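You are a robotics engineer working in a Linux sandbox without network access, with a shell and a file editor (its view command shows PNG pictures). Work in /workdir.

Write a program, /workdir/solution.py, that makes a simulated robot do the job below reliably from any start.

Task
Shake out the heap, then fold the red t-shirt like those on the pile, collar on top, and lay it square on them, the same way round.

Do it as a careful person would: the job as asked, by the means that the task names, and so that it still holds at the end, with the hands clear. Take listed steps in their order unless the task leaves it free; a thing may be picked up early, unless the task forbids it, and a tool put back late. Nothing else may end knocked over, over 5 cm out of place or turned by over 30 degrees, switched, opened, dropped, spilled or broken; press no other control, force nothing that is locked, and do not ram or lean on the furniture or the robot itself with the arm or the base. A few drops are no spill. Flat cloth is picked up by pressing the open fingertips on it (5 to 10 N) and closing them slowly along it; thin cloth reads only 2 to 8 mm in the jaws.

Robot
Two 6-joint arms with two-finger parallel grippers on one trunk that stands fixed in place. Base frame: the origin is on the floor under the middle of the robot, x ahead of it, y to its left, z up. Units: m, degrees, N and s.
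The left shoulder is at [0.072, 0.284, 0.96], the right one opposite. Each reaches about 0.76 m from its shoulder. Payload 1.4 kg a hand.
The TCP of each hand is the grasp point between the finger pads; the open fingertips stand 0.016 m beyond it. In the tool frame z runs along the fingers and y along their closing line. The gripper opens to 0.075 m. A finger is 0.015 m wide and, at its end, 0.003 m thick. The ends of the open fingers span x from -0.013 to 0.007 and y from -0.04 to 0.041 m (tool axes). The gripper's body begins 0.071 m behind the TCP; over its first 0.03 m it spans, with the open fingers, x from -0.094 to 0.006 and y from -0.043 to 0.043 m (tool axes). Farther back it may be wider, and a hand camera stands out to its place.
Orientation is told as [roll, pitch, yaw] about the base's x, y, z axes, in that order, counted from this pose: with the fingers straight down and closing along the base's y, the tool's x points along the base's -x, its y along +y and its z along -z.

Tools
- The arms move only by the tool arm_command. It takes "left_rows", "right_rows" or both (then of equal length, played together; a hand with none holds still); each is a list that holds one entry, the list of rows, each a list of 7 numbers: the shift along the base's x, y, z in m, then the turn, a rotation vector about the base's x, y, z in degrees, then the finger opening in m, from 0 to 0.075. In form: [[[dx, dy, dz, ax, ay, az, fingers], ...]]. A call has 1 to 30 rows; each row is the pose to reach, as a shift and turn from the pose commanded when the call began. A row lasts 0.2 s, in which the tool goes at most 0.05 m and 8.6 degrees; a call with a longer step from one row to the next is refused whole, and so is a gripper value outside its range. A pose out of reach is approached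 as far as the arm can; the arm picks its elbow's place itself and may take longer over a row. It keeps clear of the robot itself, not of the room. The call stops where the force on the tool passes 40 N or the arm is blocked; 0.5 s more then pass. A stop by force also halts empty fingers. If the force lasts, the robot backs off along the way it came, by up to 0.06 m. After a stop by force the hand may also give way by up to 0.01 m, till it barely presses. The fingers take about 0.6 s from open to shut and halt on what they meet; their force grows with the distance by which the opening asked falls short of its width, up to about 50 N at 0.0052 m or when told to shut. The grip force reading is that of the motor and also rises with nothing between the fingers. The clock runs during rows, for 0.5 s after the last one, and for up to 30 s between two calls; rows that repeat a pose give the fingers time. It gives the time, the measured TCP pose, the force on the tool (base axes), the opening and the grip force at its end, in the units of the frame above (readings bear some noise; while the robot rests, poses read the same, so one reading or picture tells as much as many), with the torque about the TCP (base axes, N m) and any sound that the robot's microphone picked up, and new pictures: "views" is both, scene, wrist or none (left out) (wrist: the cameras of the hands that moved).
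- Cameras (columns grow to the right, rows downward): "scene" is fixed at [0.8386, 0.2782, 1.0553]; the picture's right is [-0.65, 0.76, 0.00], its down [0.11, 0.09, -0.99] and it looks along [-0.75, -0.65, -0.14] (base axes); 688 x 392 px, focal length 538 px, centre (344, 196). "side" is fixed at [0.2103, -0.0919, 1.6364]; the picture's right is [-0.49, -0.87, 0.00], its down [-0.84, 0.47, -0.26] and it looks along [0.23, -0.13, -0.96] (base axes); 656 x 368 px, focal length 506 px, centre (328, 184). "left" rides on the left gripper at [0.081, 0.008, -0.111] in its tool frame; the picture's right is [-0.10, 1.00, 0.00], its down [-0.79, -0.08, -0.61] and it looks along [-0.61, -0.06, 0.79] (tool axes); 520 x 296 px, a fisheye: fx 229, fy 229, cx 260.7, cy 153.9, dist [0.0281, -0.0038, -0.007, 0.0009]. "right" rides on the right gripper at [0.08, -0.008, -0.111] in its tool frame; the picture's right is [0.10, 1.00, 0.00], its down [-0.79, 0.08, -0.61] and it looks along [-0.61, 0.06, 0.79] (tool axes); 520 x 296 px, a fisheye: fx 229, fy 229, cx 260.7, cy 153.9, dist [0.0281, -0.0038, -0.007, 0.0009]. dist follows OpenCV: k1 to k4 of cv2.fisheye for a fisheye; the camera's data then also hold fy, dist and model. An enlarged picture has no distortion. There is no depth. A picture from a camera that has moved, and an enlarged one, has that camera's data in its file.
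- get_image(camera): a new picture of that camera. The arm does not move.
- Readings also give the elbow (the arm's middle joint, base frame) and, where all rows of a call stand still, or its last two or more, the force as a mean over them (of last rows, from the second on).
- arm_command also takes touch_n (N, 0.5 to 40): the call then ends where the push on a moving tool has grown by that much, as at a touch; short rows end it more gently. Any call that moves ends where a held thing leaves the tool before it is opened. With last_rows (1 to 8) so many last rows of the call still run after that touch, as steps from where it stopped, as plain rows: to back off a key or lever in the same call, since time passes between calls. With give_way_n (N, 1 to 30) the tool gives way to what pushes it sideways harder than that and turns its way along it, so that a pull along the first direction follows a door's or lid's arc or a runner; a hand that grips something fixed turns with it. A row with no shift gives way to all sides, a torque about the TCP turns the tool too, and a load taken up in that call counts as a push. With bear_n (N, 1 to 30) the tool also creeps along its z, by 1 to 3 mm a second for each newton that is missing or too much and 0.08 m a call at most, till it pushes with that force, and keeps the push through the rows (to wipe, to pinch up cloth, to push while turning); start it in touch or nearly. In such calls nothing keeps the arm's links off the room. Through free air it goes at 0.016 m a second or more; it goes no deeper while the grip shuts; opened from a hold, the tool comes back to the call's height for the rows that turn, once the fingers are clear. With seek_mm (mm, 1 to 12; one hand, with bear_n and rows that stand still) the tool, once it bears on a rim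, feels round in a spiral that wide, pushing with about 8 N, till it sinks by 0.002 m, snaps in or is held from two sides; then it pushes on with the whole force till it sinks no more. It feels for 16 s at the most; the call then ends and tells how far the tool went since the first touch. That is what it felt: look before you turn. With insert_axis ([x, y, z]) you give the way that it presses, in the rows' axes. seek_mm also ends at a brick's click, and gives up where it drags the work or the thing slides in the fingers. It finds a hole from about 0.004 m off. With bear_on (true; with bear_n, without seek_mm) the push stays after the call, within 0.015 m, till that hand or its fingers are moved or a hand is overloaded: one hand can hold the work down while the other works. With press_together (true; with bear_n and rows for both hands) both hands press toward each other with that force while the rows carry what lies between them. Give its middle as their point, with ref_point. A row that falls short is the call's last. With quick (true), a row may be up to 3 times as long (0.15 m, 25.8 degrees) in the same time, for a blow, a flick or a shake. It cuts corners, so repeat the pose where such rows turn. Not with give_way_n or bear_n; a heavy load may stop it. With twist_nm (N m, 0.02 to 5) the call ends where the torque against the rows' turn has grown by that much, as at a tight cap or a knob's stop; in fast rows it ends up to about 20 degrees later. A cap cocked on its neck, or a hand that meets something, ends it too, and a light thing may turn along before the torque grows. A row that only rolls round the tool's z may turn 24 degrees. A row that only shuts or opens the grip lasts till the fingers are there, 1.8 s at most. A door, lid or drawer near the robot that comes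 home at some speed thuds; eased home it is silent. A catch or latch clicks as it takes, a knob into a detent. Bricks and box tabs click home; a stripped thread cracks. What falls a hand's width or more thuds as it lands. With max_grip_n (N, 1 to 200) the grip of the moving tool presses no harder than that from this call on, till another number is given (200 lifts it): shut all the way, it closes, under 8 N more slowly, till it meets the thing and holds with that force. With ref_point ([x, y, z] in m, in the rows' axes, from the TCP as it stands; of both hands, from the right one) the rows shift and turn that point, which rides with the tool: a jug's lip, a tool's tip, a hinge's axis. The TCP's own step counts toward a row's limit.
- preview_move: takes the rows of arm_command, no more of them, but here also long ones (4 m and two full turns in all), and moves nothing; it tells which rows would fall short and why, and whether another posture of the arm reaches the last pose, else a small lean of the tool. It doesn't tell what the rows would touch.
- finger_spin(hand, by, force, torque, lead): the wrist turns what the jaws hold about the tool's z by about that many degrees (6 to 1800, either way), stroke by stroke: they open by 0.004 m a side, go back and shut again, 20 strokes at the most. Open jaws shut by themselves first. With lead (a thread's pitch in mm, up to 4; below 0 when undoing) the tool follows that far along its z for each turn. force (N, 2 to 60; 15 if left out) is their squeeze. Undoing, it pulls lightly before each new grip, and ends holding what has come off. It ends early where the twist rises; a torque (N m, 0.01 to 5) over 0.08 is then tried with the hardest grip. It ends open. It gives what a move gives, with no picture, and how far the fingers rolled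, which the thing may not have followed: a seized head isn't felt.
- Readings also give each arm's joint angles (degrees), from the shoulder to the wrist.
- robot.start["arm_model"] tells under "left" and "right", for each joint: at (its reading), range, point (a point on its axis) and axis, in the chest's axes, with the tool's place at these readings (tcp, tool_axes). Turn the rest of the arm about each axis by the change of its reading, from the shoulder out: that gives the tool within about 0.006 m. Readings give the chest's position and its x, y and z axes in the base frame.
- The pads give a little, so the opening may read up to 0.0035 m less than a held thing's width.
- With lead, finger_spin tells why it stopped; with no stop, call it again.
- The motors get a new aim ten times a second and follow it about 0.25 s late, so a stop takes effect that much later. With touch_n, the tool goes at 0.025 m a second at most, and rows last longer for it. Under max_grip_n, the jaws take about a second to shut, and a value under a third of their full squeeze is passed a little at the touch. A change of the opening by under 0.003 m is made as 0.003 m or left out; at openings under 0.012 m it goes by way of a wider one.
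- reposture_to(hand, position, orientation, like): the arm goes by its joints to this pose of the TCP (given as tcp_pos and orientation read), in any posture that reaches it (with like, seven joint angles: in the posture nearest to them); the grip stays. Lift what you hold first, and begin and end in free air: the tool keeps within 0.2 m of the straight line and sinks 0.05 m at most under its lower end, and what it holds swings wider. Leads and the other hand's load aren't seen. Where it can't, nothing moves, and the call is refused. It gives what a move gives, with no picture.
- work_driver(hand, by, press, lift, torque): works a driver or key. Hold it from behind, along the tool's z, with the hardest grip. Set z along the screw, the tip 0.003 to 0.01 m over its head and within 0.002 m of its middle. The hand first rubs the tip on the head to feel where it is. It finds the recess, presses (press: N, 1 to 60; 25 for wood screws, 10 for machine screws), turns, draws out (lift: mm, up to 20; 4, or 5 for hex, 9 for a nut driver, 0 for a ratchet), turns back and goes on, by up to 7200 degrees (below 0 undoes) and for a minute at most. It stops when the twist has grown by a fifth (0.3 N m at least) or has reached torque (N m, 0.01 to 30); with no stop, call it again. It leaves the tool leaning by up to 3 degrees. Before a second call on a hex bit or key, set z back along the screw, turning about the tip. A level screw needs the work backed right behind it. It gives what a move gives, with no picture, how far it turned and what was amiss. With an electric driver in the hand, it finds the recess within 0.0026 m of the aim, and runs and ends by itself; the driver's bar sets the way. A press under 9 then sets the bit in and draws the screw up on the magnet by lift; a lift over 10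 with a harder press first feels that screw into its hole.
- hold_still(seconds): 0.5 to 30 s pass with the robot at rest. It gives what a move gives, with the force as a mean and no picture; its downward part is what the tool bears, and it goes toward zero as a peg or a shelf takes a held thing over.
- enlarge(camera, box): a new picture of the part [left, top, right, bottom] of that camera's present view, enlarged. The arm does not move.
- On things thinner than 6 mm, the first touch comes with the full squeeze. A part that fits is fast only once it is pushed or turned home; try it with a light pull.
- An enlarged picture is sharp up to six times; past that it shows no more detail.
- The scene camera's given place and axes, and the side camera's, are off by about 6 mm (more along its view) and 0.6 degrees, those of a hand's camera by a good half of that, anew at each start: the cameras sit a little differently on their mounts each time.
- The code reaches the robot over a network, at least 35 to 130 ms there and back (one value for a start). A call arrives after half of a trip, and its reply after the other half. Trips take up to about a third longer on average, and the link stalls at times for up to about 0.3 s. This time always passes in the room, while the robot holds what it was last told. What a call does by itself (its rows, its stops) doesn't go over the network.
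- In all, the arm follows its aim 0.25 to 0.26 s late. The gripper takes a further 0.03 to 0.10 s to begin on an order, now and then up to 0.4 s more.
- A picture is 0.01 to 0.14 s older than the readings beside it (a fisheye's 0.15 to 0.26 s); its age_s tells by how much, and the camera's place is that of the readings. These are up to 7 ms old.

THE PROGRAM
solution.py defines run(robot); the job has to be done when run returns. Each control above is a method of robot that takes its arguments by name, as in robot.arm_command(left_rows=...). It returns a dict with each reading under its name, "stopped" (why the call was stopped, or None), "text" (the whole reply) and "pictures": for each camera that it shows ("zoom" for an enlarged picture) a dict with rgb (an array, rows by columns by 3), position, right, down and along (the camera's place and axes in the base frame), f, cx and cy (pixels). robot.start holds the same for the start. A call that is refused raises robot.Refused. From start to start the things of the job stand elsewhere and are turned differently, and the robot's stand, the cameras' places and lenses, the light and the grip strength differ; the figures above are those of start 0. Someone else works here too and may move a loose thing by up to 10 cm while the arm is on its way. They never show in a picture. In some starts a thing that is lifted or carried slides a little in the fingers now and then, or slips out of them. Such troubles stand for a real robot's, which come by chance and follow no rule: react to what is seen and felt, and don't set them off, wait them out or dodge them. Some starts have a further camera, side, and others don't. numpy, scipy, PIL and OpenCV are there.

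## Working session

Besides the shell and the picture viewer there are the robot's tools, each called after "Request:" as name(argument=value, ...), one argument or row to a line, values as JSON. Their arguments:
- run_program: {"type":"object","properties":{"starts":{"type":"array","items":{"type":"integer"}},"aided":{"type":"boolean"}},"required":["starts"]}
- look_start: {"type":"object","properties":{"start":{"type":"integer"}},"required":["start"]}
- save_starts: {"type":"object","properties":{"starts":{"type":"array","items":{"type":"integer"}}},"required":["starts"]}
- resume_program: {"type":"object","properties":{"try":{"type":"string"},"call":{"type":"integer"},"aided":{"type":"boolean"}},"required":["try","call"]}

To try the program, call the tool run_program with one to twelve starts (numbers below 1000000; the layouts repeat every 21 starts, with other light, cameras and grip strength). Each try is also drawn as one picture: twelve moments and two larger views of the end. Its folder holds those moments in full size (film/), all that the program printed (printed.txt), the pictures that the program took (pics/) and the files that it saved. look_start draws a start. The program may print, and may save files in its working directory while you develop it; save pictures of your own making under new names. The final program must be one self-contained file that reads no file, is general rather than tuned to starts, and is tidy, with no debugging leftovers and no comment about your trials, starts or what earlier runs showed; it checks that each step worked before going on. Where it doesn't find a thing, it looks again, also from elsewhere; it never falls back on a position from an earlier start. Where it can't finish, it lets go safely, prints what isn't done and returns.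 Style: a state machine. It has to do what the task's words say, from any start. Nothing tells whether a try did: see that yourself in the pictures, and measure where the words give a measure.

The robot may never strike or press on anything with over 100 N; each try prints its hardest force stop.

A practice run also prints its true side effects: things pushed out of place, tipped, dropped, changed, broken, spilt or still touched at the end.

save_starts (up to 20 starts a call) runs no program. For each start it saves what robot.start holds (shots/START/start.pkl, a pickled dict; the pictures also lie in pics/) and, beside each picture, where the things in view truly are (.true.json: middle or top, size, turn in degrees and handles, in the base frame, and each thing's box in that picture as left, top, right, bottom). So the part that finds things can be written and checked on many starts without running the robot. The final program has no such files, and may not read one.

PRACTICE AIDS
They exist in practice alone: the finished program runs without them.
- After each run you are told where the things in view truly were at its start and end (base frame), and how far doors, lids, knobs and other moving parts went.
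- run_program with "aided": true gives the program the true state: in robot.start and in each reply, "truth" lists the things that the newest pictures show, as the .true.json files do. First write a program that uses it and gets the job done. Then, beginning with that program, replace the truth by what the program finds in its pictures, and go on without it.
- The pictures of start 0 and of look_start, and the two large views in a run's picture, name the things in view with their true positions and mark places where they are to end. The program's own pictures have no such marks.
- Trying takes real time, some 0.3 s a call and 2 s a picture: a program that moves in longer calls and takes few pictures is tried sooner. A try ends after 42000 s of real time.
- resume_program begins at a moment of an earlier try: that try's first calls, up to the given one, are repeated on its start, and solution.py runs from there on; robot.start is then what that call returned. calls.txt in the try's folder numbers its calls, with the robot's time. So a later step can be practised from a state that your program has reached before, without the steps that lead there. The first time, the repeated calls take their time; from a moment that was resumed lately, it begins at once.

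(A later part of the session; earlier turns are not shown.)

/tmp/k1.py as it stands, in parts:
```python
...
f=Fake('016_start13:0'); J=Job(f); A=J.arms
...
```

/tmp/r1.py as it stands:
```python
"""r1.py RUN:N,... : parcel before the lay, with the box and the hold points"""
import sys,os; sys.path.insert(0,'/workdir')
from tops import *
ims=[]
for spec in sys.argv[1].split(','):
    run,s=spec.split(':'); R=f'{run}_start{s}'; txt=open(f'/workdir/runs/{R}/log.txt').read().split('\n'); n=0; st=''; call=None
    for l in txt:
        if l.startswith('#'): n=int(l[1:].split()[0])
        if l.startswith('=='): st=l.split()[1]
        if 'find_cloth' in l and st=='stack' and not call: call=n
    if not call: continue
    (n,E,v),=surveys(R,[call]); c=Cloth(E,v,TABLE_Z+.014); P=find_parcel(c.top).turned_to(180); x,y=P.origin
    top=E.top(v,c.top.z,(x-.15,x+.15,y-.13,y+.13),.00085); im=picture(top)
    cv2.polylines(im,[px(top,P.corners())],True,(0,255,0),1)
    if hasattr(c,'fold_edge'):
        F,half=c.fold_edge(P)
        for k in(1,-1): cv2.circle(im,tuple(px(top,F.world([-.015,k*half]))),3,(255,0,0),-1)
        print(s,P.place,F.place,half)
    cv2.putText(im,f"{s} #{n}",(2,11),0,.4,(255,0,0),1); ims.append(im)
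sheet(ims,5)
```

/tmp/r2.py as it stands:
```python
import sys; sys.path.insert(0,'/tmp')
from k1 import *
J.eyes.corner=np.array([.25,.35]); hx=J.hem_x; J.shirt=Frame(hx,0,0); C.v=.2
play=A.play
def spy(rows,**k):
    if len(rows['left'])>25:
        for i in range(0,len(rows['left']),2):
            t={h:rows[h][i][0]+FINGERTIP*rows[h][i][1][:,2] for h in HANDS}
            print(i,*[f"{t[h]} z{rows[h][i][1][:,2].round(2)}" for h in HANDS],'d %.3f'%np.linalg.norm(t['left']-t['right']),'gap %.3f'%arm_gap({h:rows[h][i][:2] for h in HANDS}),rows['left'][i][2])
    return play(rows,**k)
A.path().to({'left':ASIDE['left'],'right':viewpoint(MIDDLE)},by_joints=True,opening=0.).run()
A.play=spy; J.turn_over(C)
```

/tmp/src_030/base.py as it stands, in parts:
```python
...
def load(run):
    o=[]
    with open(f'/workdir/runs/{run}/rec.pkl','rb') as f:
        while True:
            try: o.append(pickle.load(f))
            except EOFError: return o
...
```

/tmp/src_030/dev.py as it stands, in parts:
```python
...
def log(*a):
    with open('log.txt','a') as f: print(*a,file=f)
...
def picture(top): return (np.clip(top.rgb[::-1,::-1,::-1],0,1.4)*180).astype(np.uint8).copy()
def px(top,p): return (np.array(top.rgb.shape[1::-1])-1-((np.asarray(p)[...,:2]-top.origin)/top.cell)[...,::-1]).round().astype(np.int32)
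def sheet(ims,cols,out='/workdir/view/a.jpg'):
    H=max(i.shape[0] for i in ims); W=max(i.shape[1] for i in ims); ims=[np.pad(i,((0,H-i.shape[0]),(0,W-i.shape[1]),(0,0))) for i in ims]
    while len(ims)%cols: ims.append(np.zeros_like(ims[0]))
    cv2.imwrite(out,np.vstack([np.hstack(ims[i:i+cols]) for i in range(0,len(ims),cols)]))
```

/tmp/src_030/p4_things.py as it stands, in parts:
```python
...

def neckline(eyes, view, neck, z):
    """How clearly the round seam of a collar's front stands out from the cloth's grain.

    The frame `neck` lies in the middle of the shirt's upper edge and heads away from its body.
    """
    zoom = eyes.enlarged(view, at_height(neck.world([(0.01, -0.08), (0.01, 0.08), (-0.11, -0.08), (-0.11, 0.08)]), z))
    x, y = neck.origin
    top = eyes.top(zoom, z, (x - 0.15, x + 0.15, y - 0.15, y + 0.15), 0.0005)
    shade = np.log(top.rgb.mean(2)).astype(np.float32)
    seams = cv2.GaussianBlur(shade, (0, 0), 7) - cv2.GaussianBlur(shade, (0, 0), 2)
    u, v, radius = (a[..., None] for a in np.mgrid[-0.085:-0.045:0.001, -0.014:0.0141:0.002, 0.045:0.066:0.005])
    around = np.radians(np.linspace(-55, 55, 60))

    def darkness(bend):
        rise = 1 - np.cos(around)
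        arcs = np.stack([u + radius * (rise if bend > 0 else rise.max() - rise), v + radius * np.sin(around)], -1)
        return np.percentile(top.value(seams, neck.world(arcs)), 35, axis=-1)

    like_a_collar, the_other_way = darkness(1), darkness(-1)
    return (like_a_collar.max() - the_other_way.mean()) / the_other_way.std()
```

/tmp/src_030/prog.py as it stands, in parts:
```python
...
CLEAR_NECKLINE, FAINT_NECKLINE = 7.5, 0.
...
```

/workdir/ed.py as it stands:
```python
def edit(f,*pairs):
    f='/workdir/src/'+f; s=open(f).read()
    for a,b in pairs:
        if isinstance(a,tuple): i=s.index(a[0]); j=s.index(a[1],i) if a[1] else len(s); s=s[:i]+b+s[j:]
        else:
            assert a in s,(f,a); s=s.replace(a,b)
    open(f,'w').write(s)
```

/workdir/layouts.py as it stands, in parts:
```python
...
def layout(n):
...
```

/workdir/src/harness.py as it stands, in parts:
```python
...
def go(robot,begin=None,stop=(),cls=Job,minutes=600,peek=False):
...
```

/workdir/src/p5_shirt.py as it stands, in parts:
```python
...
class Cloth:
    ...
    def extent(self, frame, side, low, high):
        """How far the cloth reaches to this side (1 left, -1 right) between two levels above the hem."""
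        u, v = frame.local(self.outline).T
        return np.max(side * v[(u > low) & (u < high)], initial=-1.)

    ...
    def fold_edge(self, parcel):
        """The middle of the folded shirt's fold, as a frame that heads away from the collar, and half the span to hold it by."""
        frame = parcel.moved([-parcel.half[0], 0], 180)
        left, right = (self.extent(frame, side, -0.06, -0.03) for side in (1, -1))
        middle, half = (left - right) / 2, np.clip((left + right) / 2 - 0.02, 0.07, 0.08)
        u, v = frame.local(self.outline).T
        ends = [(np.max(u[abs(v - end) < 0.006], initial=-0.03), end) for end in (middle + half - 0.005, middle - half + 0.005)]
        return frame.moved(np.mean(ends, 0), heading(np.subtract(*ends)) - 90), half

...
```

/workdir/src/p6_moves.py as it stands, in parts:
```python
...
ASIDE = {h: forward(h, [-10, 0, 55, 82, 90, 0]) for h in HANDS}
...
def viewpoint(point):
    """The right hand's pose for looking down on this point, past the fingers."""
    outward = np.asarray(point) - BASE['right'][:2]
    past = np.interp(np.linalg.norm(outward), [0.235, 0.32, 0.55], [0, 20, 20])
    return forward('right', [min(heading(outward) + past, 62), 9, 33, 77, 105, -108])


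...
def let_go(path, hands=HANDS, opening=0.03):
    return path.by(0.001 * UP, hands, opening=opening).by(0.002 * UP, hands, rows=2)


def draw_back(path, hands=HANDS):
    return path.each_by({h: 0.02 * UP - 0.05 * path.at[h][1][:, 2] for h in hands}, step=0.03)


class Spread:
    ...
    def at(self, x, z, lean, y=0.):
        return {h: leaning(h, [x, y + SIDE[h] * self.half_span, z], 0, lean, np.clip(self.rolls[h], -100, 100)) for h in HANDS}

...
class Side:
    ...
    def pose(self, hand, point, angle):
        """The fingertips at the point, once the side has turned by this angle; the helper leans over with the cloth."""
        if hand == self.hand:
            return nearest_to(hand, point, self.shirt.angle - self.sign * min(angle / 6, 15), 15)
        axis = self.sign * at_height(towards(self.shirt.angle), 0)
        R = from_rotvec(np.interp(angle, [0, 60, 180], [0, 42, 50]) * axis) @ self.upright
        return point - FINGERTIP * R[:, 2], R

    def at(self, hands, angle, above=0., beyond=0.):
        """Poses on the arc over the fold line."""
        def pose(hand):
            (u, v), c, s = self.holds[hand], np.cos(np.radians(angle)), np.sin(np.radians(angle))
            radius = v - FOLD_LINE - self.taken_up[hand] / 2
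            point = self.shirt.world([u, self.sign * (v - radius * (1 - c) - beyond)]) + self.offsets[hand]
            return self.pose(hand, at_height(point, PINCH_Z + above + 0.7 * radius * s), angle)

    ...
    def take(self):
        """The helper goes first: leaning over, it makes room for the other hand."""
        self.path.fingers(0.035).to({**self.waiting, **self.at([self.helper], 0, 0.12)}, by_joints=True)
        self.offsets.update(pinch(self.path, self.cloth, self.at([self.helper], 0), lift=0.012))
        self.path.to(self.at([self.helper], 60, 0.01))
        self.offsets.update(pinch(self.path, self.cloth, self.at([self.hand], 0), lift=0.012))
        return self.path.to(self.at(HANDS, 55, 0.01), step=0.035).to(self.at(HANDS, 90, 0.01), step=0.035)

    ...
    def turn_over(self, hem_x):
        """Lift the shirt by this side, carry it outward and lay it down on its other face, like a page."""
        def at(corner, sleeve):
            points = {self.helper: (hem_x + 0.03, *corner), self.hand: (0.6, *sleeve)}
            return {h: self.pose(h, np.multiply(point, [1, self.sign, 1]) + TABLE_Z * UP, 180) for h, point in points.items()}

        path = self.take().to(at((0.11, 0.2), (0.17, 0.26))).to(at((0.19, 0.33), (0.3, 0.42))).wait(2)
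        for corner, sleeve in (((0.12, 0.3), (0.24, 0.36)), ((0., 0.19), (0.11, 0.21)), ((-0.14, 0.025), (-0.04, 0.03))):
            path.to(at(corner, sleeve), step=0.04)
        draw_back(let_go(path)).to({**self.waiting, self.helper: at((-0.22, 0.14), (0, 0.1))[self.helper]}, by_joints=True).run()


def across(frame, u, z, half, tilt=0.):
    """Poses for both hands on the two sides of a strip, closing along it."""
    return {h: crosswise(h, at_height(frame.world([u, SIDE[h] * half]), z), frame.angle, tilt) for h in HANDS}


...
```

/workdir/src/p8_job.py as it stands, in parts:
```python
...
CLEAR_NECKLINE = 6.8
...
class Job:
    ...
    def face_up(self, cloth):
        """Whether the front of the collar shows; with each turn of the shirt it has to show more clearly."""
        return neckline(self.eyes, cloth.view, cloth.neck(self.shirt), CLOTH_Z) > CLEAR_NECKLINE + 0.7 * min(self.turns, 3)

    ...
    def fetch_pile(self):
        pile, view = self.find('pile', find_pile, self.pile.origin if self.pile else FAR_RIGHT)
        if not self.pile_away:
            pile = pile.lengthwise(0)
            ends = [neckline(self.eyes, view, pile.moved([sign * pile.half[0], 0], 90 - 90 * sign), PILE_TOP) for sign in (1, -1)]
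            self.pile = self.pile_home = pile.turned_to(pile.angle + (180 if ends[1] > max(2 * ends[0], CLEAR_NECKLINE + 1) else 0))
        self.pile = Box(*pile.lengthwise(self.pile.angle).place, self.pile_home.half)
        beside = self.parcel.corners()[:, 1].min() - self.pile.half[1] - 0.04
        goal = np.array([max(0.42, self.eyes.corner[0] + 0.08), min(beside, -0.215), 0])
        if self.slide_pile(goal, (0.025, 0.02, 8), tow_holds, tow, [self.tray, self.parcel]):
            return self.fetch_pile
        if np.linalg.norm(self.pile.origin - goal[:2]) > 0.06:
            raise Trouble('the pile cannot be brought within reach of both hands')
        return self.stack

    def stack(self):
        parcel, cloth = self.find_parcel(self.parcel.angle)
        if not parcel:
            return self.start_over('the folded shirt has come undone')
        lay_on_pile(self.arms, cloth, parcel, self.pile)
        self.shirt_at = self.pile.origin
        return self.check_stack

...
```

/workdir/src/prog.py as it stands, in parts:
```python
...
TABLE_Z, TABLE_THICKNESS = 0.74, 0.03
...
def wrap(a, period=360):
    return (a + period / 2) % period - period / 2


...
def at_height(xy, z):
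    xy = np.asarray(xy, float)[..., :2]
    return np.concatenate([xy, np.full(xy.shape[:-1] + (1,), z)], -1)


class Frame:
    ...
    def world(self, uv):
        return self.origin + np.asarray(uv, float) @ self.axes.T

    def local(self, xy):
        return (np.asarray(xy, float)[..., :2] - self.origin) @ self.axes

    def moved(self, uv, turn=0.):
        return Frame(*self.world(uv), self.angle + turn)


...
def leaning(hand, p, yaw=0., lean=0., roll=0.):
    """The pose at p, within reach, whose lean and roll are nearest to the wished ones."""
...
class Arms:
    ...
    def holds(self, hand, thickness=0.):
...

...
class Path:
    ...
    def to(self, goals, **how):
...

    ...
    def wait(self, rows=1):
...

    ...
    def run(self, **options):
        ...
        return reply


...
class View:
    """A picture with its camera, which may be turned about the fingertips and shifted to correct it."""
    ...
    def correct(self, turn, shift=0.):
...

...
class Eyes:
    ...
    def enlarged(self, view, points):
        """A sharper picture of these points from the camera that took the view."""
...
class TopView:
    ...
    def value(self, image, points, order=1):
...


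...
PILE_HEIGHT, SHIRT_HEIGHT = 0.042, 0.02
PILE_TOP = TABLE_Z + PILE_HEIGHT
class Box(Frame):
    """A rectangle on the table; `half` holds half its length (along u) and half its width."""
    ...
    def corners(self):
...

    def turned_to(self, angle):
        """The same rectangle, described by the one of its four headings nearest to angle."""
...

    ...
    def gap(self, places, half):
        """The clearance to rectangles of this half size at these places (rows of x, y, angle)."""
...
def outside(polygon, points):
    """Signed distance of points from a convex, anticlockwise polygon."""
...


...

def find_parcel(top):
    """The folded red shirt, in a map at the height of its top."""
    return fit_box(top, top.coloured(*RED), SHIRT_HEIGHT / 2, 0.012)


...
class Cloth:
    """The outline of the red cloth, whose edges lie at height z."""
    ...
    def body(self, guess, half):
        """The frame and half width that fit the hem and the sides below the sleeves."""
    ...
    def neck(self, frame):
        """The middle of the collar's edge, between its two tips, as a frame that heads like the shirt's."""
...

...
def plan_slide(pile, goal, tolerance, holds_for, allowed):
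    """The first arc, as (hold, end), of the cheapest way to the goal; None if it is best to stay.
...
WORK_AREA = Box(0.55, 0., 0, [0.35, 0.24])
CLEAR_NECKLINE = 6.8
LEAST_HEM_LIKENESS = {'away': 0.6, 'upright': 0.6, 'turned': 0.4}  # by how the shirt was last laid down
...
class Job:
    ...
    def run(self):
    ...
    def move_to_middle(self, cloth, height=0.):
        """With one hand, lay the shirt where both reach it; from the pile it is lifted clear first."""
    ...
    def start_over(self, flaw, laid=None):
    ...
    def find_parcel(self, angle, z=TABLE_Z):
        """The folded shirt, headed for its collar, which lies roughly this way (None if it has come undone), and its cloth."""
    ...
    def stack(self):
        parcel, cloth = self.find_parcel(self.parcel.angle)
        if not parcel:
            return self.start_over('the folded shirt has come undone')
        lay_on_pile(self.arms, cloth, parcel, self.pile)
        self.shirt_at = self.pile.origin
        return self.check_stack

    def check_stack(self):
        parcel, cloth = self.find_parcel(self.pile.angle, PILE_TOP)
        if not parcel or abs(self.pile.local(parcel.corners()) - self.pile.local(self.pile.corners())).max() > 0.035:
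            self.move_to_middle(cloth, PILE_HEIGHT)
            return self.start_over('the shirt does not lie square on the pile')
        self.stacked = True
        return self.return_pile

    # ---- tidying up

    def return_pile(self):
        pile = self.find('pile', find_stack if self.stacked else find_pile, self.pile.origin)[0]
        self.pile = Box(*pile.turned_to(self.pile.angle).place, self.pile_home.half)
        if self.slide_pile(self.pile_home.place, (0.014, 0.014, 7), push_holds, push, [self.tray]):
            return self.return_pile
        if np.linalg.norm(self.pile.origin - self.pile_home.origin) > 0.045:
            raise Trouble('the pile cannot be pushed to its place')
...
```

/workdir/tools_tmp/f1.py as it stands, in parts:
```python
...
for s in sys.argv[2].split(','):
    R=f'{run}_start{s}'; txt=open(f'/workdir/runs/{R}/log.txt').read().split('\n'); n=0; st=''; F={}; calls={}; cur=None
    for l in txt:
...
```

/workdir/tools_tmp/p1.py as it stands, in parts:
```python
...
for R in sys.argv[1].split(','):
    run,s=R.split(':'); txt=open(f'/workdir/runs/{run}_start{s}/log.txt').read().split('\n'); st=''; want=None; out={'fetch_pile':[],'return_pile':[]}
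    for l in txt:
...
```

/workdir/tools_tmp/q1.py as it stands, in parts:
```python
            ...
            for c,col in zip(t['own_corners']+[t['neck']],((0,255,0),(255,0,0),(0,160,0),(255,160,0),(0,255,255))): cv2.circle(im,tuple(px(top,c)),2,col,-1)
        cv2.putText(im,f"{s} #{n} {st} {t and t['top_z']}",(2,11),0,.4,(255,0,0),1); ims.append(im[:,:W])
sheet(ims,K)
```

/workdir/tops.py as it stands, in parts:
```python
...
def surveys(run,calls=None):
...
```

View /workdir/view/a.jpg

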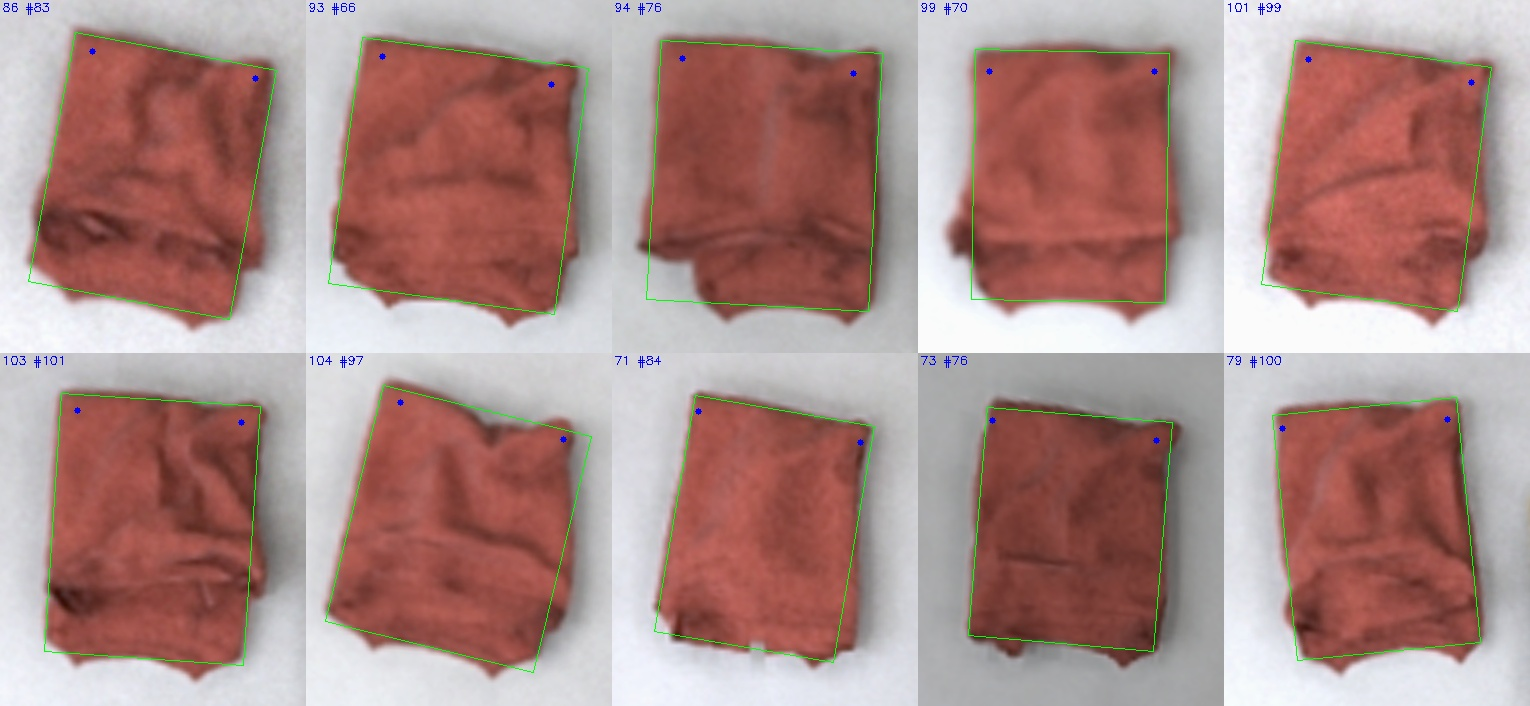

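```bash
cd /workdir; cat > /tmp/ed31b.py <<'E'
import sys; sys.path.insert(0,'/workdir')
from ed import edit
edit('p5_shirt.py',("self.extent(frame, side, -0.06, -0.03)","self.extent(frame, side, -0.04, -0.012)"))
edit('p6_moves.py',(("        def at(corner, sleeve):","def across("),'''        def at(corner, sleeve):
            corner = np.array([hem_x + 0.03, self.sign * corner[0], TABLE_Z + corner[1]])
            sleeve = np.array([0.595, self.sign * sleeve[0], TABLE_Z + sleeve[1]])
            return {self.helper: self.pose(self.helper, corner, 180), self.hand: leaning(self.hand, sleeve, self.sign * -15, 20)}

        path = self.take().to(at((0.11, 0.2), (0.17, 0.27))).to(at((0.19, 0.33), (0.29, 0.42))).wait(2)
        for corner, sleeve in (((0.12, 0.3), (0.23, 0.36)), ((0., 0.19), (0.1, 0.22)), ((-0.14, 0.025), (-0.04, 0.043))):
            path.to(at(corner, sleeve), step=0.04)
        draw_back(let_go(path)).to(at((-0.22, 0.14), (0.1, 0.2))).run()


'''))
E
python3 /tmp/ed31b.py; python3 build.py; python3 /tmp/r2.py | tail -26; python3 /tmp/k1.py page; cat /tmp/k6.py; cat layouts.py
```

```text
0 [0.615 0.18  0.781] z[ 0.37 -0.03 -0.93] [0.317 0.124 0.782] z[ 0.1   0.64 -0.76] d 0.303 gap 0.157 0.0
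2 [0.615 0.132 0.813] z[ 0.43 -0.09 -0.9 ] [0.317 0.112 0.784] z[ 0.1   0.65 -0.75] d 0.300 gap 0.146 0.0
4 [0.613 0.117 0.855] z[ 0.48 -0.13 -0.87] [0.319 0.1   0.818] z[ 0.1   0.7  -0.71] d 0.297 gap 0.149 0.0
6 [0.608 0.142 0.926] z[ 0.52 -0.14 -0.84] [0.322 0.105 0.879] z[ 0.1   0.73 -0.68] d 0.293 gap 0.158 0.0
8 [0.604 0.168 0.997] z[ 0.57 -0.15 -0.81] [0.325 0.11  0.94 ] z[ 0.1   0.76 -0.65] d 0.291 gap 0.171 0.0
10 [0.606 0.215 1.058] z[ 0.67 -0.18 -0.72] [0.325 0.142 0.992] z[ 0.1   0.76 -0.65] d 0.298 gap 0.156 0.0
12 [0.607 0.263 1.12 ] z[ 0.76 -0.2  -0.62] [0.325 0.174 1.044] z[ 0.1   0.76 -0.65] d 0.305 gap 0.131 0.0
14 [0.608 0.287 1.151] z[ 0.8  -0.21 -0.56] [0.325 0.19  1.07 ] z[ 0.1   0.76 -0.65] d 0.310 gap 0.114 0.0
16 [0.607 0.267 1.13 ] z[ 0.77 -0.21 -0.61] [0.325 0.167 1.06 ] z[ 0.1   0.76 -0.65] d 0.308 gap 0.126 0.0
18 [0.606 0.227 1.089] z[ 0.69 -0.19 -0.69] [0.325 0.12  1.04 ] z[ 0.1   0.76 -0.65] d 0.305 gap 0.145 0.0
20 [0.605 0.175 1.032] z[ 0.64 -0.17 -0.75] [0.325 0.072 0.996] z[ 0.1   0.76 -0.65] d 0.301 gap 0.187 0.0
22 [0.604 0.124 0.975] z[ 0.57 -0.15 -0.8 ] [0.325 0.024 0.952] z[ 0.1   0.76 -0.65] d 0.297 gap 0.188 0.0
24 [0.604 0.074 0.917] z[ 0.55 -0.15 -0.82] [ 0.325 -0.023  0.902] z[ 0.1   0.76 -0.65] d 0.296 gap 0.186 0.0
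26 [0.604 0.028 0.859] z[ 0.57 -0.15 -0.81] [ 0.325 -0.07   0.847] z[ 0.1   0.76 -0.65] d 0.296 gap 0.183 0.0
28 [ 0.604 -0.019  0.8  ] z[ 0.59 -0.16 -0.8 ] [ 0.325 -0.117  0.792] z[ 0.1   0.76 -0.65] d 0.296 gap 0.181 0.0
30 [ 0.605 -0.043  0.771] z[ 0.59 -0.16 -0.79] [ 0.325 -0.14   0.766] z[ 0.1   0.76 -0.65] d 0.296 gap 0.180 0.03
32 [ 0.605 -0.043  0.773] z[ 0.59 -0.16 -0.79] [ 0.325 -0.14   0.768] z[ 0.1   0.76 -0.65] d 0.296 gap 0.180 0.03
34 [ 0.585 -0.037  0.813] z[ 0.59 -0.16 -0.79] [ 0.322 -0.165  0.803] z[ 0.1   0.76 -0.65] d 0.293 gap 0.193 0.03
36 [ 0.582 -0.001  0.856] z[ 0.57 -0.15 -0.8 ] [ 0.321 -0.188  0.835] z[ 0.1   0.76 -0.65] d 0.322 gap 0.244 0.03
38 [0.596 0.065 0.903] z[ 0.53 -0.14 -0.83] [ 0.324 -0.209  0.865] z[ 0.1   0.76 -0.65] d 0.388 gap 0.331 0.03
hem_x 0.295
 page t 33  bad 0 [] []
 page t 33  bad 0 [] []
hem_x 0.295
 page t 33  bad 0 [] []
 page t 33  bad 0 [] []
hem_x 0.315
 page t 33  bad 0 [] []
 page t 33  bad 0 [] []
hem_x 0.365
 page t 32  bad 0 [] []
 page t 32  bad 0 [] []
hem_x 0.39
 page t 32  bad 0 [] []
 page t 32  bad 0 [] []
import sys; sys.argv=sys.argv[:1]+sys.argv[1:]; sys.path.insert(0,'/tmp')
from k1 import *
import k1,fake
rng=np.random.default_rng(1); res={}
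gaps=[]
_g=fake.arm_gap
def ag(G): v=_g(G); gaps.append(v); return v
fake.arm_gap=ag
def t(name,fn):
    if only and not any(o in name for o in only): return
    A.path().to({'left':ASIDE['left'],'right':viewpoint(MIDDLE)},by_joints=True,opening=0.).run(); gaps.clear(); f.bad=[]; f.close=[]; e=''
    try: fn()
    except Exception as x: e=repr(x)[:80]
    res.setdefault(name,[]).append((round(float(min(gaps,default=9)),3),len(f.bad),e,info,[c for c in f.close]))
for i in range(14):
    for h in HANDS: A.joint_errors[h]=rng.normal(size=9)@ERROR_PATTERNS
    e=rng.choice([.2,.25,.3,.35,.4]); J.eyes.corner=np.array([e,.35]); hx=J.hem_x+.008; y=rng.normal()*.02; a=rng.normal()*4; info=(float(e),round(y,3),round(a))
    C.v=rng.uniform(.17,.225)
    for h in HANDS: t('fold '+h,lambda:fold_side(A,C,Frame(hx,y,a),h))
    t('half',lambda:fold_hem_to_collar(A,C,Frame(hx,y,a),.085,e))
    P=Box(max(.42,e+.08),-.24,2,[.102,.087])
    t('lay',lambda:lay_on_pile(A,C,Box(max(.29,e-.02)+.2,y,-180+2*a,[.107,.085]),TABLE_Z,P))
    t('cross',lambda:(setattr(J,'shirt',Frame(hx,y,a)),J.cross_sleeves(C)))
for k,v in res.items():
    v.sort(key=lambda r:r[0]); print(k,[r[0] for r in v]); 
    for r in v:
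        if r[1] or r[2] or r[4]: print('   ',r)
import sys,json,glob; sys.path.insert(0,'/workdir/src')
from dev import *
from prog import *
def layout(n):
    T={}
    for f in glob.glob(f'/workdir/shots/{n}/**/*.true.json',recursive=True):
        d=json.load(open(f)); d=d if isinstance(d,list) else d.get('things',d.get('truth',[]))
        for t in d: T[t['name']]=t
    for run in sorted(glob.glob(f'/workdir/runs/008_start{n}')):
        for _,_,_,r in load(run.split('/')[-1]):
            for t in r.get('truth',[]): T.setdefault(t['name'],t)
    for run in glob.glob(f'/workdir/runs/006_start{n}/log.pkl'):
        try:
            for x in pickle.load(open(run,'rb')):
                for r in (x if isinstance(x,(list,tuple)) else [x]):
                    if isinstance(r,dict):
                        for t in r.get('truth',[]): T.setdefault(t['name'],t)
        except Exception as e: pass
    return T
if __name__=='__main__':
  for n in range(21):
    T=layout(n); o=f'{n:2d}'
    h=T.get('red t-shirt'); t=T.get('cardboard flat'); p=T.get('folded yellow t-shirt')
    o+=f" heap {h['centre'][:2]}" if h else ' heap ?'
    o+=f" tray {t['centre'][:2]} {t['yaw']:.0f}" if t else ' tray ?'
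    if p:
        c=np.array(p['centre'][:2]); a=wrap(p['yaw']+90); F=Frame(*c,a); b=BASE['right'][:2]; r=lambda uv:np.linalg.norm(F.world(uv)-b)
        o+=f" pile {c} ax {a:.0f} az {heading(c-b):.0f} r near {r([-.115,0]):.2f} mid {r([0,0]):.2f} far {r([.115,0]):.2f}"
    print(o)
```

```bash
cd /workdir; python3 - <<'E'
from ed import edit
edit('p6_moves.py',("            sleeve = np.array([0.595, self.sign","            sleeve = np.array([min(0.595, corner[0] + apart - 0.04), self.sign"),
("        path = self.take().to(at((0.11, 0.2)","        apart = self.holds[self.hand][0] - self.holds[self.helper][0]\n        path = self.take().to(at((0.11, 0.2)"))
E
python3 build.py
cat > /tmp/k9.py <<'E'
import sys; sys.path.insert(0,'/tmp')
from k1 import *
import glob,re
from multiprocessing import Pool
E={n:e for e,ns in {.2:(7,8,12,14,15),.25:(1,2,3,9,13,16,17,19),.3:(0,5,6,11,20),.35:(4,10),.4:(18,)}.items() for n in ns}
from layouts import layout
half=np.array([.102,.084])
def one(n):
    p=layout(n).get('folded yellow t-shirt')
    if not p: return f'{n} ?'
    e=E[n]; pile=Box(*p['centre'][:2],wrap(p['yaw']+90),half); home=pile.place; parcel=Box(max(.29,e-.02)+.21,.02,175,half); tray=Box(min(e+.54,.79),-.39,0,[.13,.1]); o=f'{n} e{e} {home}'
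    for goal,tol,hf,mv,obs in((np.array([max(.42,e+.08),-.215,0]),(.025,.02,8),tow_holds,tow,[parcel,tray]),(home,(.014,.014,7),push_holds,push,[tray])):
        o+=' | '+mv.__name__
        for i in range(8):
            plan=plan_slide(pile,goal,np.array(tol),hf,lambda pl:np.all([b.gap(pl,half)>.02 for b in obs]+[pl[:,0]>e+.05],axis=0))
            if not plan: break
            A.path().to({'left':ASIDE['left'],'right':viewpoint(pile.origin)},by_joints=True,opening=0.).run(); f.bad=[]; f.close=[]
            mv(A,plan[0],pile.place,plan[1]); o+=' %.2f'%np.linalg.norm(plan[1][:2]-pile.origin)+'!'*bool(f.bad)+'?'*bool(f.close); pile=Box(*plan[1],half)
        o+=f' off {pile.place-goal}'
    return o
with Pool(6) as P:
    for o in P.map(one,range(21)): print(o)
E
nproc; time python3 /tmp/k9.py
```

```text
2
0 e0.3 [ 0.468 -0.65   2.   ] | tow 0.29 0.15 off [-0.    -0.001  0.127] | push 0.29 0.14 off [ 0.     0.002 -0.089]
1 e0.25 [ 0.466 -0.735 20.   ] | tow 0.30 0.23 off [-0.001 -0.002  0.065] | push 0.23 0.26 0.03 off [-0.001  0.    -0.136]
2 e0.25 [  0.556  -0.815 -31.   ] | tow 0.30 0.30 0.08 off [ 0.    -0.001  0.086] | push 0.27 0.30? 0.14 off [-0.002  0.001 -0.105]
3 e0.25 [ 0.557 -0.794 27.   ] | tow 0.27 0.28 0.06 off [-0.    -0.001  0.088] | push 0.28 0.29 0.03 off [ 0.     0.    -0.028]
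4 e0.35 [ 0.556 -0.779 20.   ] | tow 0.24 0.29 0.06 off [-0.    -0.001  0.088] | push 0.24 0.27 0.07 off [-0.     0.001 -0.1  ]
5 e0.3 [ 0.502 -0.759 28.   ] | tow 0.30 0.25 off [-0.001 -0.002  0.065] | push 0.28 0.24 0.04 off [-0.001  0.    -0.136]
6 e0.3 [ 0.523 -0.758 17.   ] | tow 0.29 0.21 0.06 off [-0.    -0.001  0.088] | push 0.26 0.26 0.04 off [ 0.    0.   -0.26]
7 e0.2 [  0.463  -0.747 -11.   ] | tow 0.29 0.24 off [-0.001 -0.002  0.065] | push 0.27 0.24 0.03 off [-0.002 -0.     1.096]
8 e0.2 [  0.401  -0.653 -20.   ] | tow 0.29 0.15 off [-0.    -0.001  0.127] | push 0.30 0.14 off [ 0.     0.002 -0.089]
9 e0.25 [  0.624  -0.702 -24.   ] | tow 0.30 0.24 off [ 0.001 -0.001  0.118] | push 0.28 0.27? 0.03 off [ 0.001  0.001 -0.447]
10 e0.35 [ 0.553 -0.8   -7.   ] | tow 0.26 0.29 0.06 off [-0.    -0.001  0.088] | push 0.29 0.29 0.07? off [-0.001  0.    -0.136]
11 e0.3 [ 0.682 -0.698  4.   ] | tow 0.18 0.30 0.12 off [ 0.001 -0.001  0.118] | push 0.21 0.28 0.12 off [-0.001  0.001 -0.509]
12 e0.2 [ 0.437 -0.66  22.   ] | tow 0.29 0.15 off [-0.    -0.001  0.127] | push 0.27 0.15 0.03 off [-0.     0.    -0.053]
13 e0.25 [ 0.571 -0.627 21.   ] | tow 0.30 0.15 off [-0.    -0.001  0.127] | push 0.21 0.19 0.06 off [ 0.001 -0.     0.318]
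14 e0.2 [  0.455  -0.719 -15.   ] | tow 0.29 0.21 off [-0.001 -0.002  0.065] | push 0.20 0.27 0.04 off [ 0.    -0.     1.109]
15 e0.2 [ 0.534 -0.721 18.   ] | tow 0.29 0.23 off [-0.001 -0.002  0.065] | push 0.21 0.28 0.03 off [-0.001  0.    -0.336]
16 ?
17 ?
18 ?
19 ?
20 ?
real	0m21.321s
user	0m39.979s
sys	0m1.455s
```

```bash
cd /workdir; cat > /tmp/r3.py <<'E'
"""r3.py RUN:N,... : the stack as check_stack sees it"""
import sys,os; sys.path.insert(0,'/workdir')
from tops import *
ims=[]
for spec in sys.argv[1].split(','):
    run,s=spec.split(':'); R=f'{run}_start{s}'; txt=open(f'/workdir/runs/{R}/log.txt').read().split('\n'); n=0; st=''; todo=[]; pile=None; fresh=False
    for l in txt:
        if l.startswith('#'): n=int(l[1:].split()[0])
        if l.startswith('=='): st=l.split()[1]
        if '> lay_on_pile' in l and st=='stack': a=[float(x) for x in re.findall(r'-?\d+\.?\d*',l.split('Box')[-1])]; pile=Box(*a[:3],np.array(a[3:])/2); fresh=True
        if 'find_parcel' in l and st=='check_stack' and fresh: todo.append((n,pile)); fresh=False
    L=load(R)
    for (call,pile),(n,E,v) in zip(todo,surveys(R,[c for c,_ in todo]) if todo else ()):
        c=Cloth(E,v,PILE_TOP+.014); P=find_parcel(c.top); x,y=pile.origin
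        top=E.top(v,c.top.z,(x-.16,x+.16,y-.14,y+.14),.0009); im=picture(top)
        cv2.polylines(im,[px(top,pile.corners())],True,(255,0,0),1)
        T={t['name'][:10]:t for t in L[n][3].get('truth',[])}; red=T.get('red t-shir'); o=''
        if red: cv2.circle(im,tuple(px(top,red['neck'])),3,(0,255,255),-1); o=f"true neck {pile.local(red['neck'])} top {red['top_z']}"
        if P:
            P=P.turned_to(pile.angle); cv2.polylines(im,[px(top,P.corners())],True,(0,255,0),1)
            print(s,'size',2*P.half,'off',pile.local(P.origin),'turn %.0f'%(P.angle-pile.angle),'corners %.3f'%abs(pile.local(P.corners())-pile.local(pile.corners())).max(),'out %.3f'%outside(pile.corners(),c.outline).max(),o)
        else: print(s,'no box',o)
        cv2.putText(im,f"{s} #{n}",(2,11),0,.4,(255,0,0),1); ims.append(im)
sheet(ims,int(sys.argv[2]) if len(sys.argv)>2 else 5)
E
python3 /tmp/r3.py 030:86,030:93,030:99,030:101,030:103,029:63,029:64,029:66,029:67,029:70,029:71,029:73,029:75,029:76,029:77,029:79,029:81
```

```text
86 size [0.233 0.186] off [ 0.002 -0.007] turn -10 corners 0.033 out 0.028 true neck [ 0.121 -0.044] top 0.834
93 size [0.226 0.216] off [0.006 0.012] turn -6 corners 0.045 out 0.036 true neck [ 0.121 -0.063] top 0.824
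99 size [0.219 0.189] off [ 0.008 -0.001] turn 4 corners 0.022 out 0.027 true neck [ 0.132 -0.002] top 0.819
101 size [0.227 0.167] off [-0.01  -0.003] turn -4 corners 0.027 out 0.030 true neck [ 0.107 -0.024] top 0.829
103 size [0.234 0.198] off [0.002 0.003] turn -1 corners 0.021 out 0.031 true neck [ 0.125 -0.045] top 0.824
66 size [0.199 0.17 ] off [-0.016 -0.003] turn -4 corners 0.024 out 0.018 true neck [ 0.082 -0.013] top 0.83
67 size [0.217 0.184] off [-0.006  0.002] turn -2 corners 0.016 out 0.023 true neck [0.108 0.011] top 0.824
71 size [0.213 0.177] off [-0.006 -0.009] turn -6 corners 0.023 out 0.024 true neck [ 0.085 -0.045] top 0.834
73 size [0.214 0.157] off [-0.007 -0.012] turn -6 corners 0.028 out 0.019 true neck [ 0.106 -0.055] top 0.831
76 size [0.196 0.182] off [0.012 0.006] turn -2 corners 0.017 out 0.019 true neck [ 0.105 -0.013] top 0.825
79 size [0.223 0.164] off [-0.015 -0.007] turn 3 corners 0.026 out 0.029 true neck [ 0.097 -0.004] top 0.828
```

View /workdir/view/a.jpg

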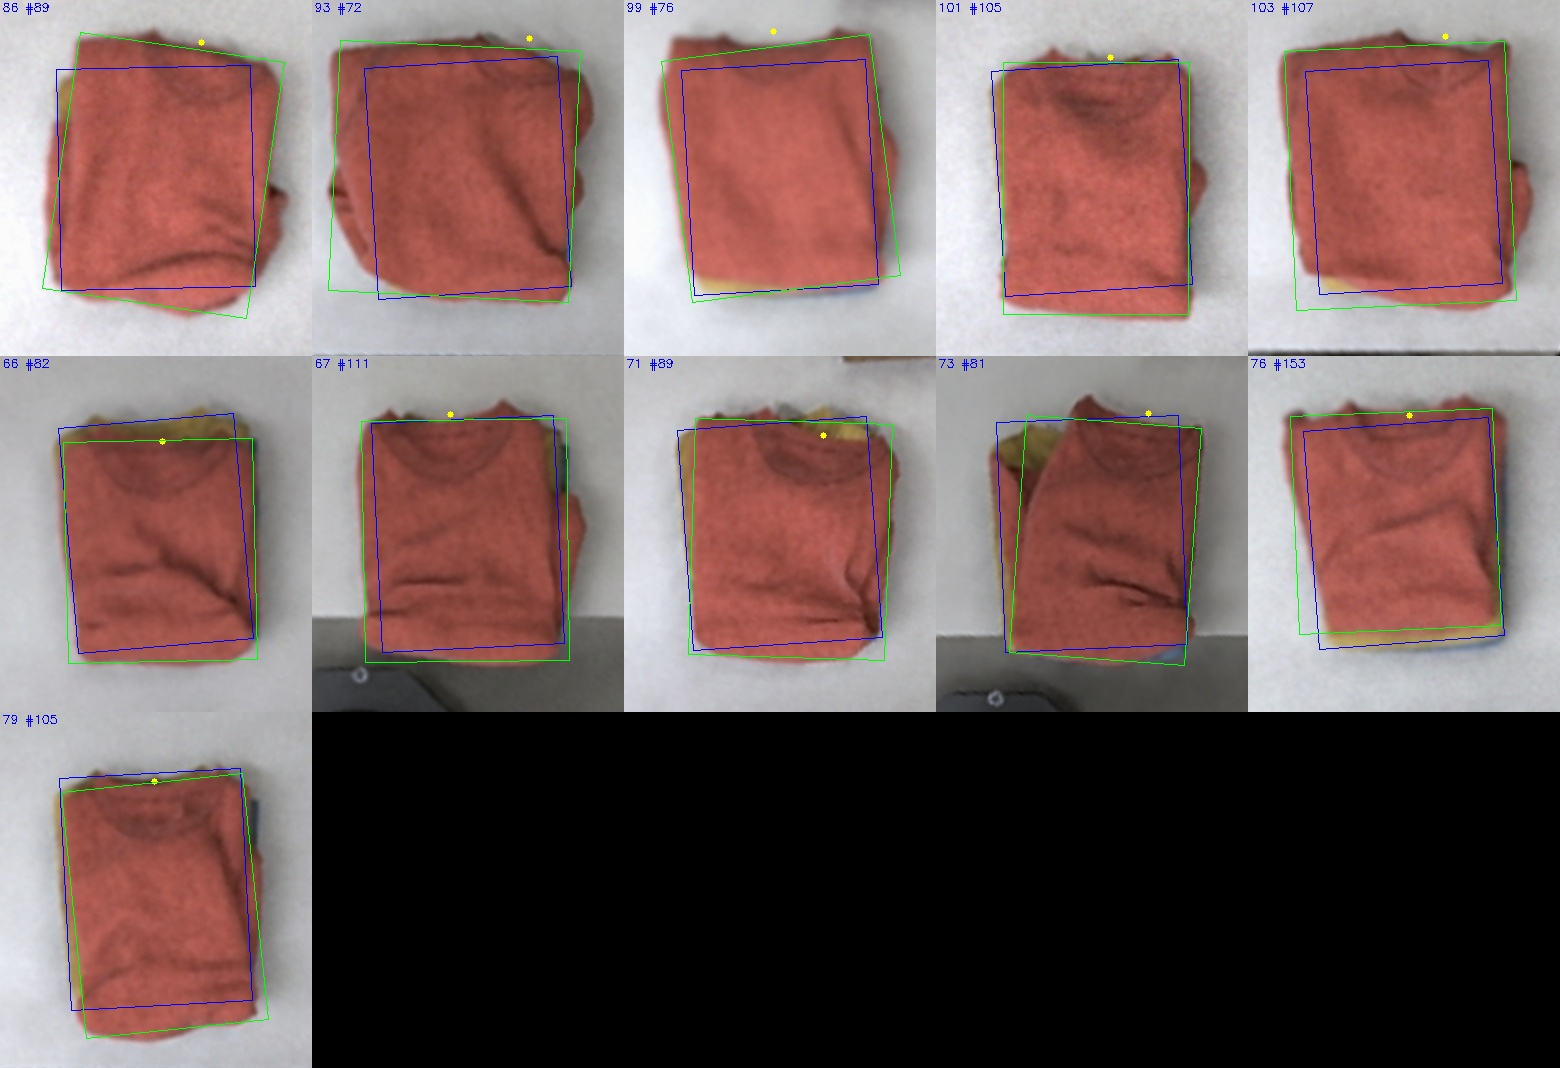

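```bash
cd /workdir; python3 - <<'E'
from ed import edit
edit('p4_things.py',(("def neckline(",None),'''def neckline(eyes, view, neck, z, doubt=0.014):
    """How clearly the round seam of a collar's front stands out from the cloth's grain, and how far to the left it lies.

    The frame `neck` lies in the middle of the shirt's upper edge, give or take `doubt`, and heads away from its body.
    """
    zoom = eyes.enlarged(view, at_height(neck.world([(u, side * (0.066 + doubt)) for u in (doubt, -0.11) for side in (1, -1)]), z))
    x, y = neck.origin
    top = eyes.top(zoom, z, (x - 0.15, x + 0.15, y - 0.15, y + 0.15), 0.0005)
    shade = np.log(top.rgb.mean(2)).astype(np.float32)
    seams = cv2.GaussianBlur(shade, (0, 0), 7) - cv2.GaussianBlur(shade, (0, 0), 2)
    u, v, radius = (a[..., None] for a in np.mgrid[-0.085:doubt - 0.059:0.001, -doubt:doubt + 0.001:0.002, 0.045:0.066:0.005])
    around = np.radians(np.linspace(-55, 55, 60))

    def darkness(bend):
        rise = 1 - np.cos(around)
        arcs = np.stack([u + radius * (rise if bend > 0 else rise.max() - rise), v + radius * np.sin(around)], -1)
        return np.percentile(top.value(seams, neck.world(arcs)), 35, axis=-1)

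    like_a_collar, the_other_way = darkness(1), darkness(-1)
    return (like_a_collar.max() - the_other_way.mean()) / the_other_way.std(), v.flat[like_a_collar.argmax()]
'''))
edit('p8_job.py',("CLOTH_Z) > CLEAR_NECKLINE","CLOTH_Z)[0] > CLEAR_NECKLINE"),("90 - 90 * sign), PILE_TOP) for","90 - 90 * sign), PILE_TOP)[0] for"))
s=open('/tmp/r3.py').read()
s=s.replace("        if P:\n","""        z=L[n+1] if n+1<len(L) and L[n+1][1]=='enlarge' else None
        E.enlarged=(lambda v,p:View(z[3]['pictures']['zoom'],v.hand,v.reply).correct(v.turn,v.shift)) if z else lambda v,p:v
        o+=' zoom %d neckline %.1f v %.3f'%(bool(z),*neckline(E,v,pile.moved([pile.half[0]+.005,0]),PILE_TOP+.014,.05))
        if P:
""")
open('/tmp/r3.py','w').write(s)
E
python3 build.py; python3 /tmp/r3.py 030:86,030:93,030:99,030:101,030:103,029:66,029:67,029:71,029:73,029:76,029:79 | cut -d' ' -f1,12-
```

```text
86 0.033 out 0.028 true neck [ 0.121 -0.044] top 0.834 zoom 1 neckline 5.2 v -0.050
93 out 0.036 true neck [ 0.121 -0.063] top 0.824 zoom 1 neckline 1.9 v 0.030
99 0.022 out 0.027 true neck [ 0.132 -0.002] top 0.819 zoom 1 neckline 7.7 v -0.002
101 0.027 out 0.030 true neck [ 0.107 -0.024] top 0.829 zoom 1 neckline 8.9 v -0.022
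103 out 0.031 true neck [ 0.125 -0.045] top 0.824 zoom 1 neckline 4.9 v -0.040
66 0.024 out 0.018 true neck [ 0.082 -0.013] top 0.83 zoom 0 neckline 4.4 v -0.010
67 0.016 out 0.023 true neck [0.108 0.011] top 0.824 zoom 0 neckline 5.1 v 0.018
71 out 0.024 true neck [ 0.085 -0.045] top 0.834 zoom 0 neckline 3.3 v -0.044
73 out 0.019 true neck [ 0.106 -0.055] top 0.831 zoom 0 neckline 4.2 v -0.050
76 out 0.019 true neck [ 0.105 -0.013] top 0.825 zoom 0 neckline 4.8 v -0.002
79 out 0.029 true neck [ 0.097 -0.004] top 0.828 zoom 0 neckline 3.9 v -0.010
```

```bash
cd /workdir; python3 - <<'E'
from ed import edit
edit('p8_job.py',(("    def check_stack(self):","    # ---- tidying up"),'''    def check_stack(self):
        parcel, cloth = self.find_parcel(self.pile.angle, PILE_TOP)
        clearness, aside = neckline(self.eyes, cloth.view, self.pile.moved([self.pile.half[0] + 0.005, 0]), cloth.top.z, 0.05)
        square = parcel and abs(self.pile.local(parcel.corners()) - self.pile.local(self.pile.corners())).max() < 0.035
        if not square or clearness < FAINT_NECKLINE or abs(aside) > 0.033:
            flaw = 'the shirt does not lie square on the pile with its collar in the middle'
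            if self.visits['check_stack'] < 3:
                self.move_to_middle(cloth, PILE_HEIGHT)
                return self.start_over(flaw)
            self.not_done.append(flaw)
        self.stacked = True
        return self.return_pile

'''),("CLEAR_NECKLINE = 6.8","CLEAR_NECKLINE, FAINT_NECKLINE = 6.8, 2.5"))
E
python3 build.py; cat > solution.py <<'E'
import sys; sys.path.insert(0,'/workdir/src')
from harness import *
def run(robot):
    go(robot,minutes=160)
E
python3 -m pyflakes src/prog.py; for r in 030_start101 030_start99; do python3 smoke.py $r 2>&1 | tail -28 | cut -c1-150; done
```

```text
park_tray 1 -> park_tray   
park_tray 5 -> inspect_shirt   
inspect_shirt 6 -> inspect_shirt   ['call 7 arm 0.027@26 body 0.039@25l', 'call 8 arm 0.019@0 body 0.033@1l']
inspect_shirt 20 -> inspect_shirt   
inspect_shirt 29 -> inspect_shirt   
inspect_shirt 37 -> inspect_shirt   
inspect_shirt 50 -> inspect_shirt   
inspect_shirt 59 -> fold_left   
fold_left 61 -> fold_right   
fold_right 69 -> fold_in_half   
fold_in_half 77 -> turn_round   
turn_round 82 -> check_turn   
check_turn 88 -> fetch_pile   
fetch_pile 89 -> fetch_pile   
fetch_pile 94 -> fetch_pile   
fetch_pile 97 -> stack   
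stack 98 -> check_stack   
check_stack 104 -> return_pile   
return_pile 106 -> return_pile   
return_pile 110 -> return_pile   
return_pile 114 -> return_tray   
return_tray 115 -> return_tray   
return_tray 119 -> finish   
finish 120 -> None (was )  
park_tray 1 -> park_tray   
park_tray 5 -> inspect_shirt   
inspect_shirt 6 -> inspect_shirt   ['call 7 arm 0.009@25 body 0.033@25l', 'call 8 arm 0.012@0 body 0.012@5l']
inspect_shirt 18 -> inspect_shirt   
inspect_shirt 27 -> fold_left   
fold_left 29 -> fold_right   
fold_right 37 -> fold_in_half   
fold_in_half 45 -> turn_round   
turn_round 50 -> check_turn   
check_turn 56 -> fetch_pile   
fetch_pile 57 -> fetch_pile   
fetch_pile 62 -> fetch_pile   
fetch_pile 65 -> fetch_pile   
fetch_pile 68 -> stack   
stack 69 -> check_stack   
check_stack 75 -> return_pile   
return_pile 81 -> return_pile   
return_pile 85 -> return_pile   
return_pile 89 -> return_tray   
return_tray 90 -> return_tray   
return_tray 94 -> finish   
finish 95 -> None (was )  
python3.13: No module named pyflakes
```

```bash
cd /workdir; mkdir -p exp/src_031 && cp src/p[0-9]*.py exp/src_031/; cp /tmp/r1.py /tmp/r3.py /tmp/k1.py /tmp/k9.py tools_tmp/
```

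```text
(no output)
```

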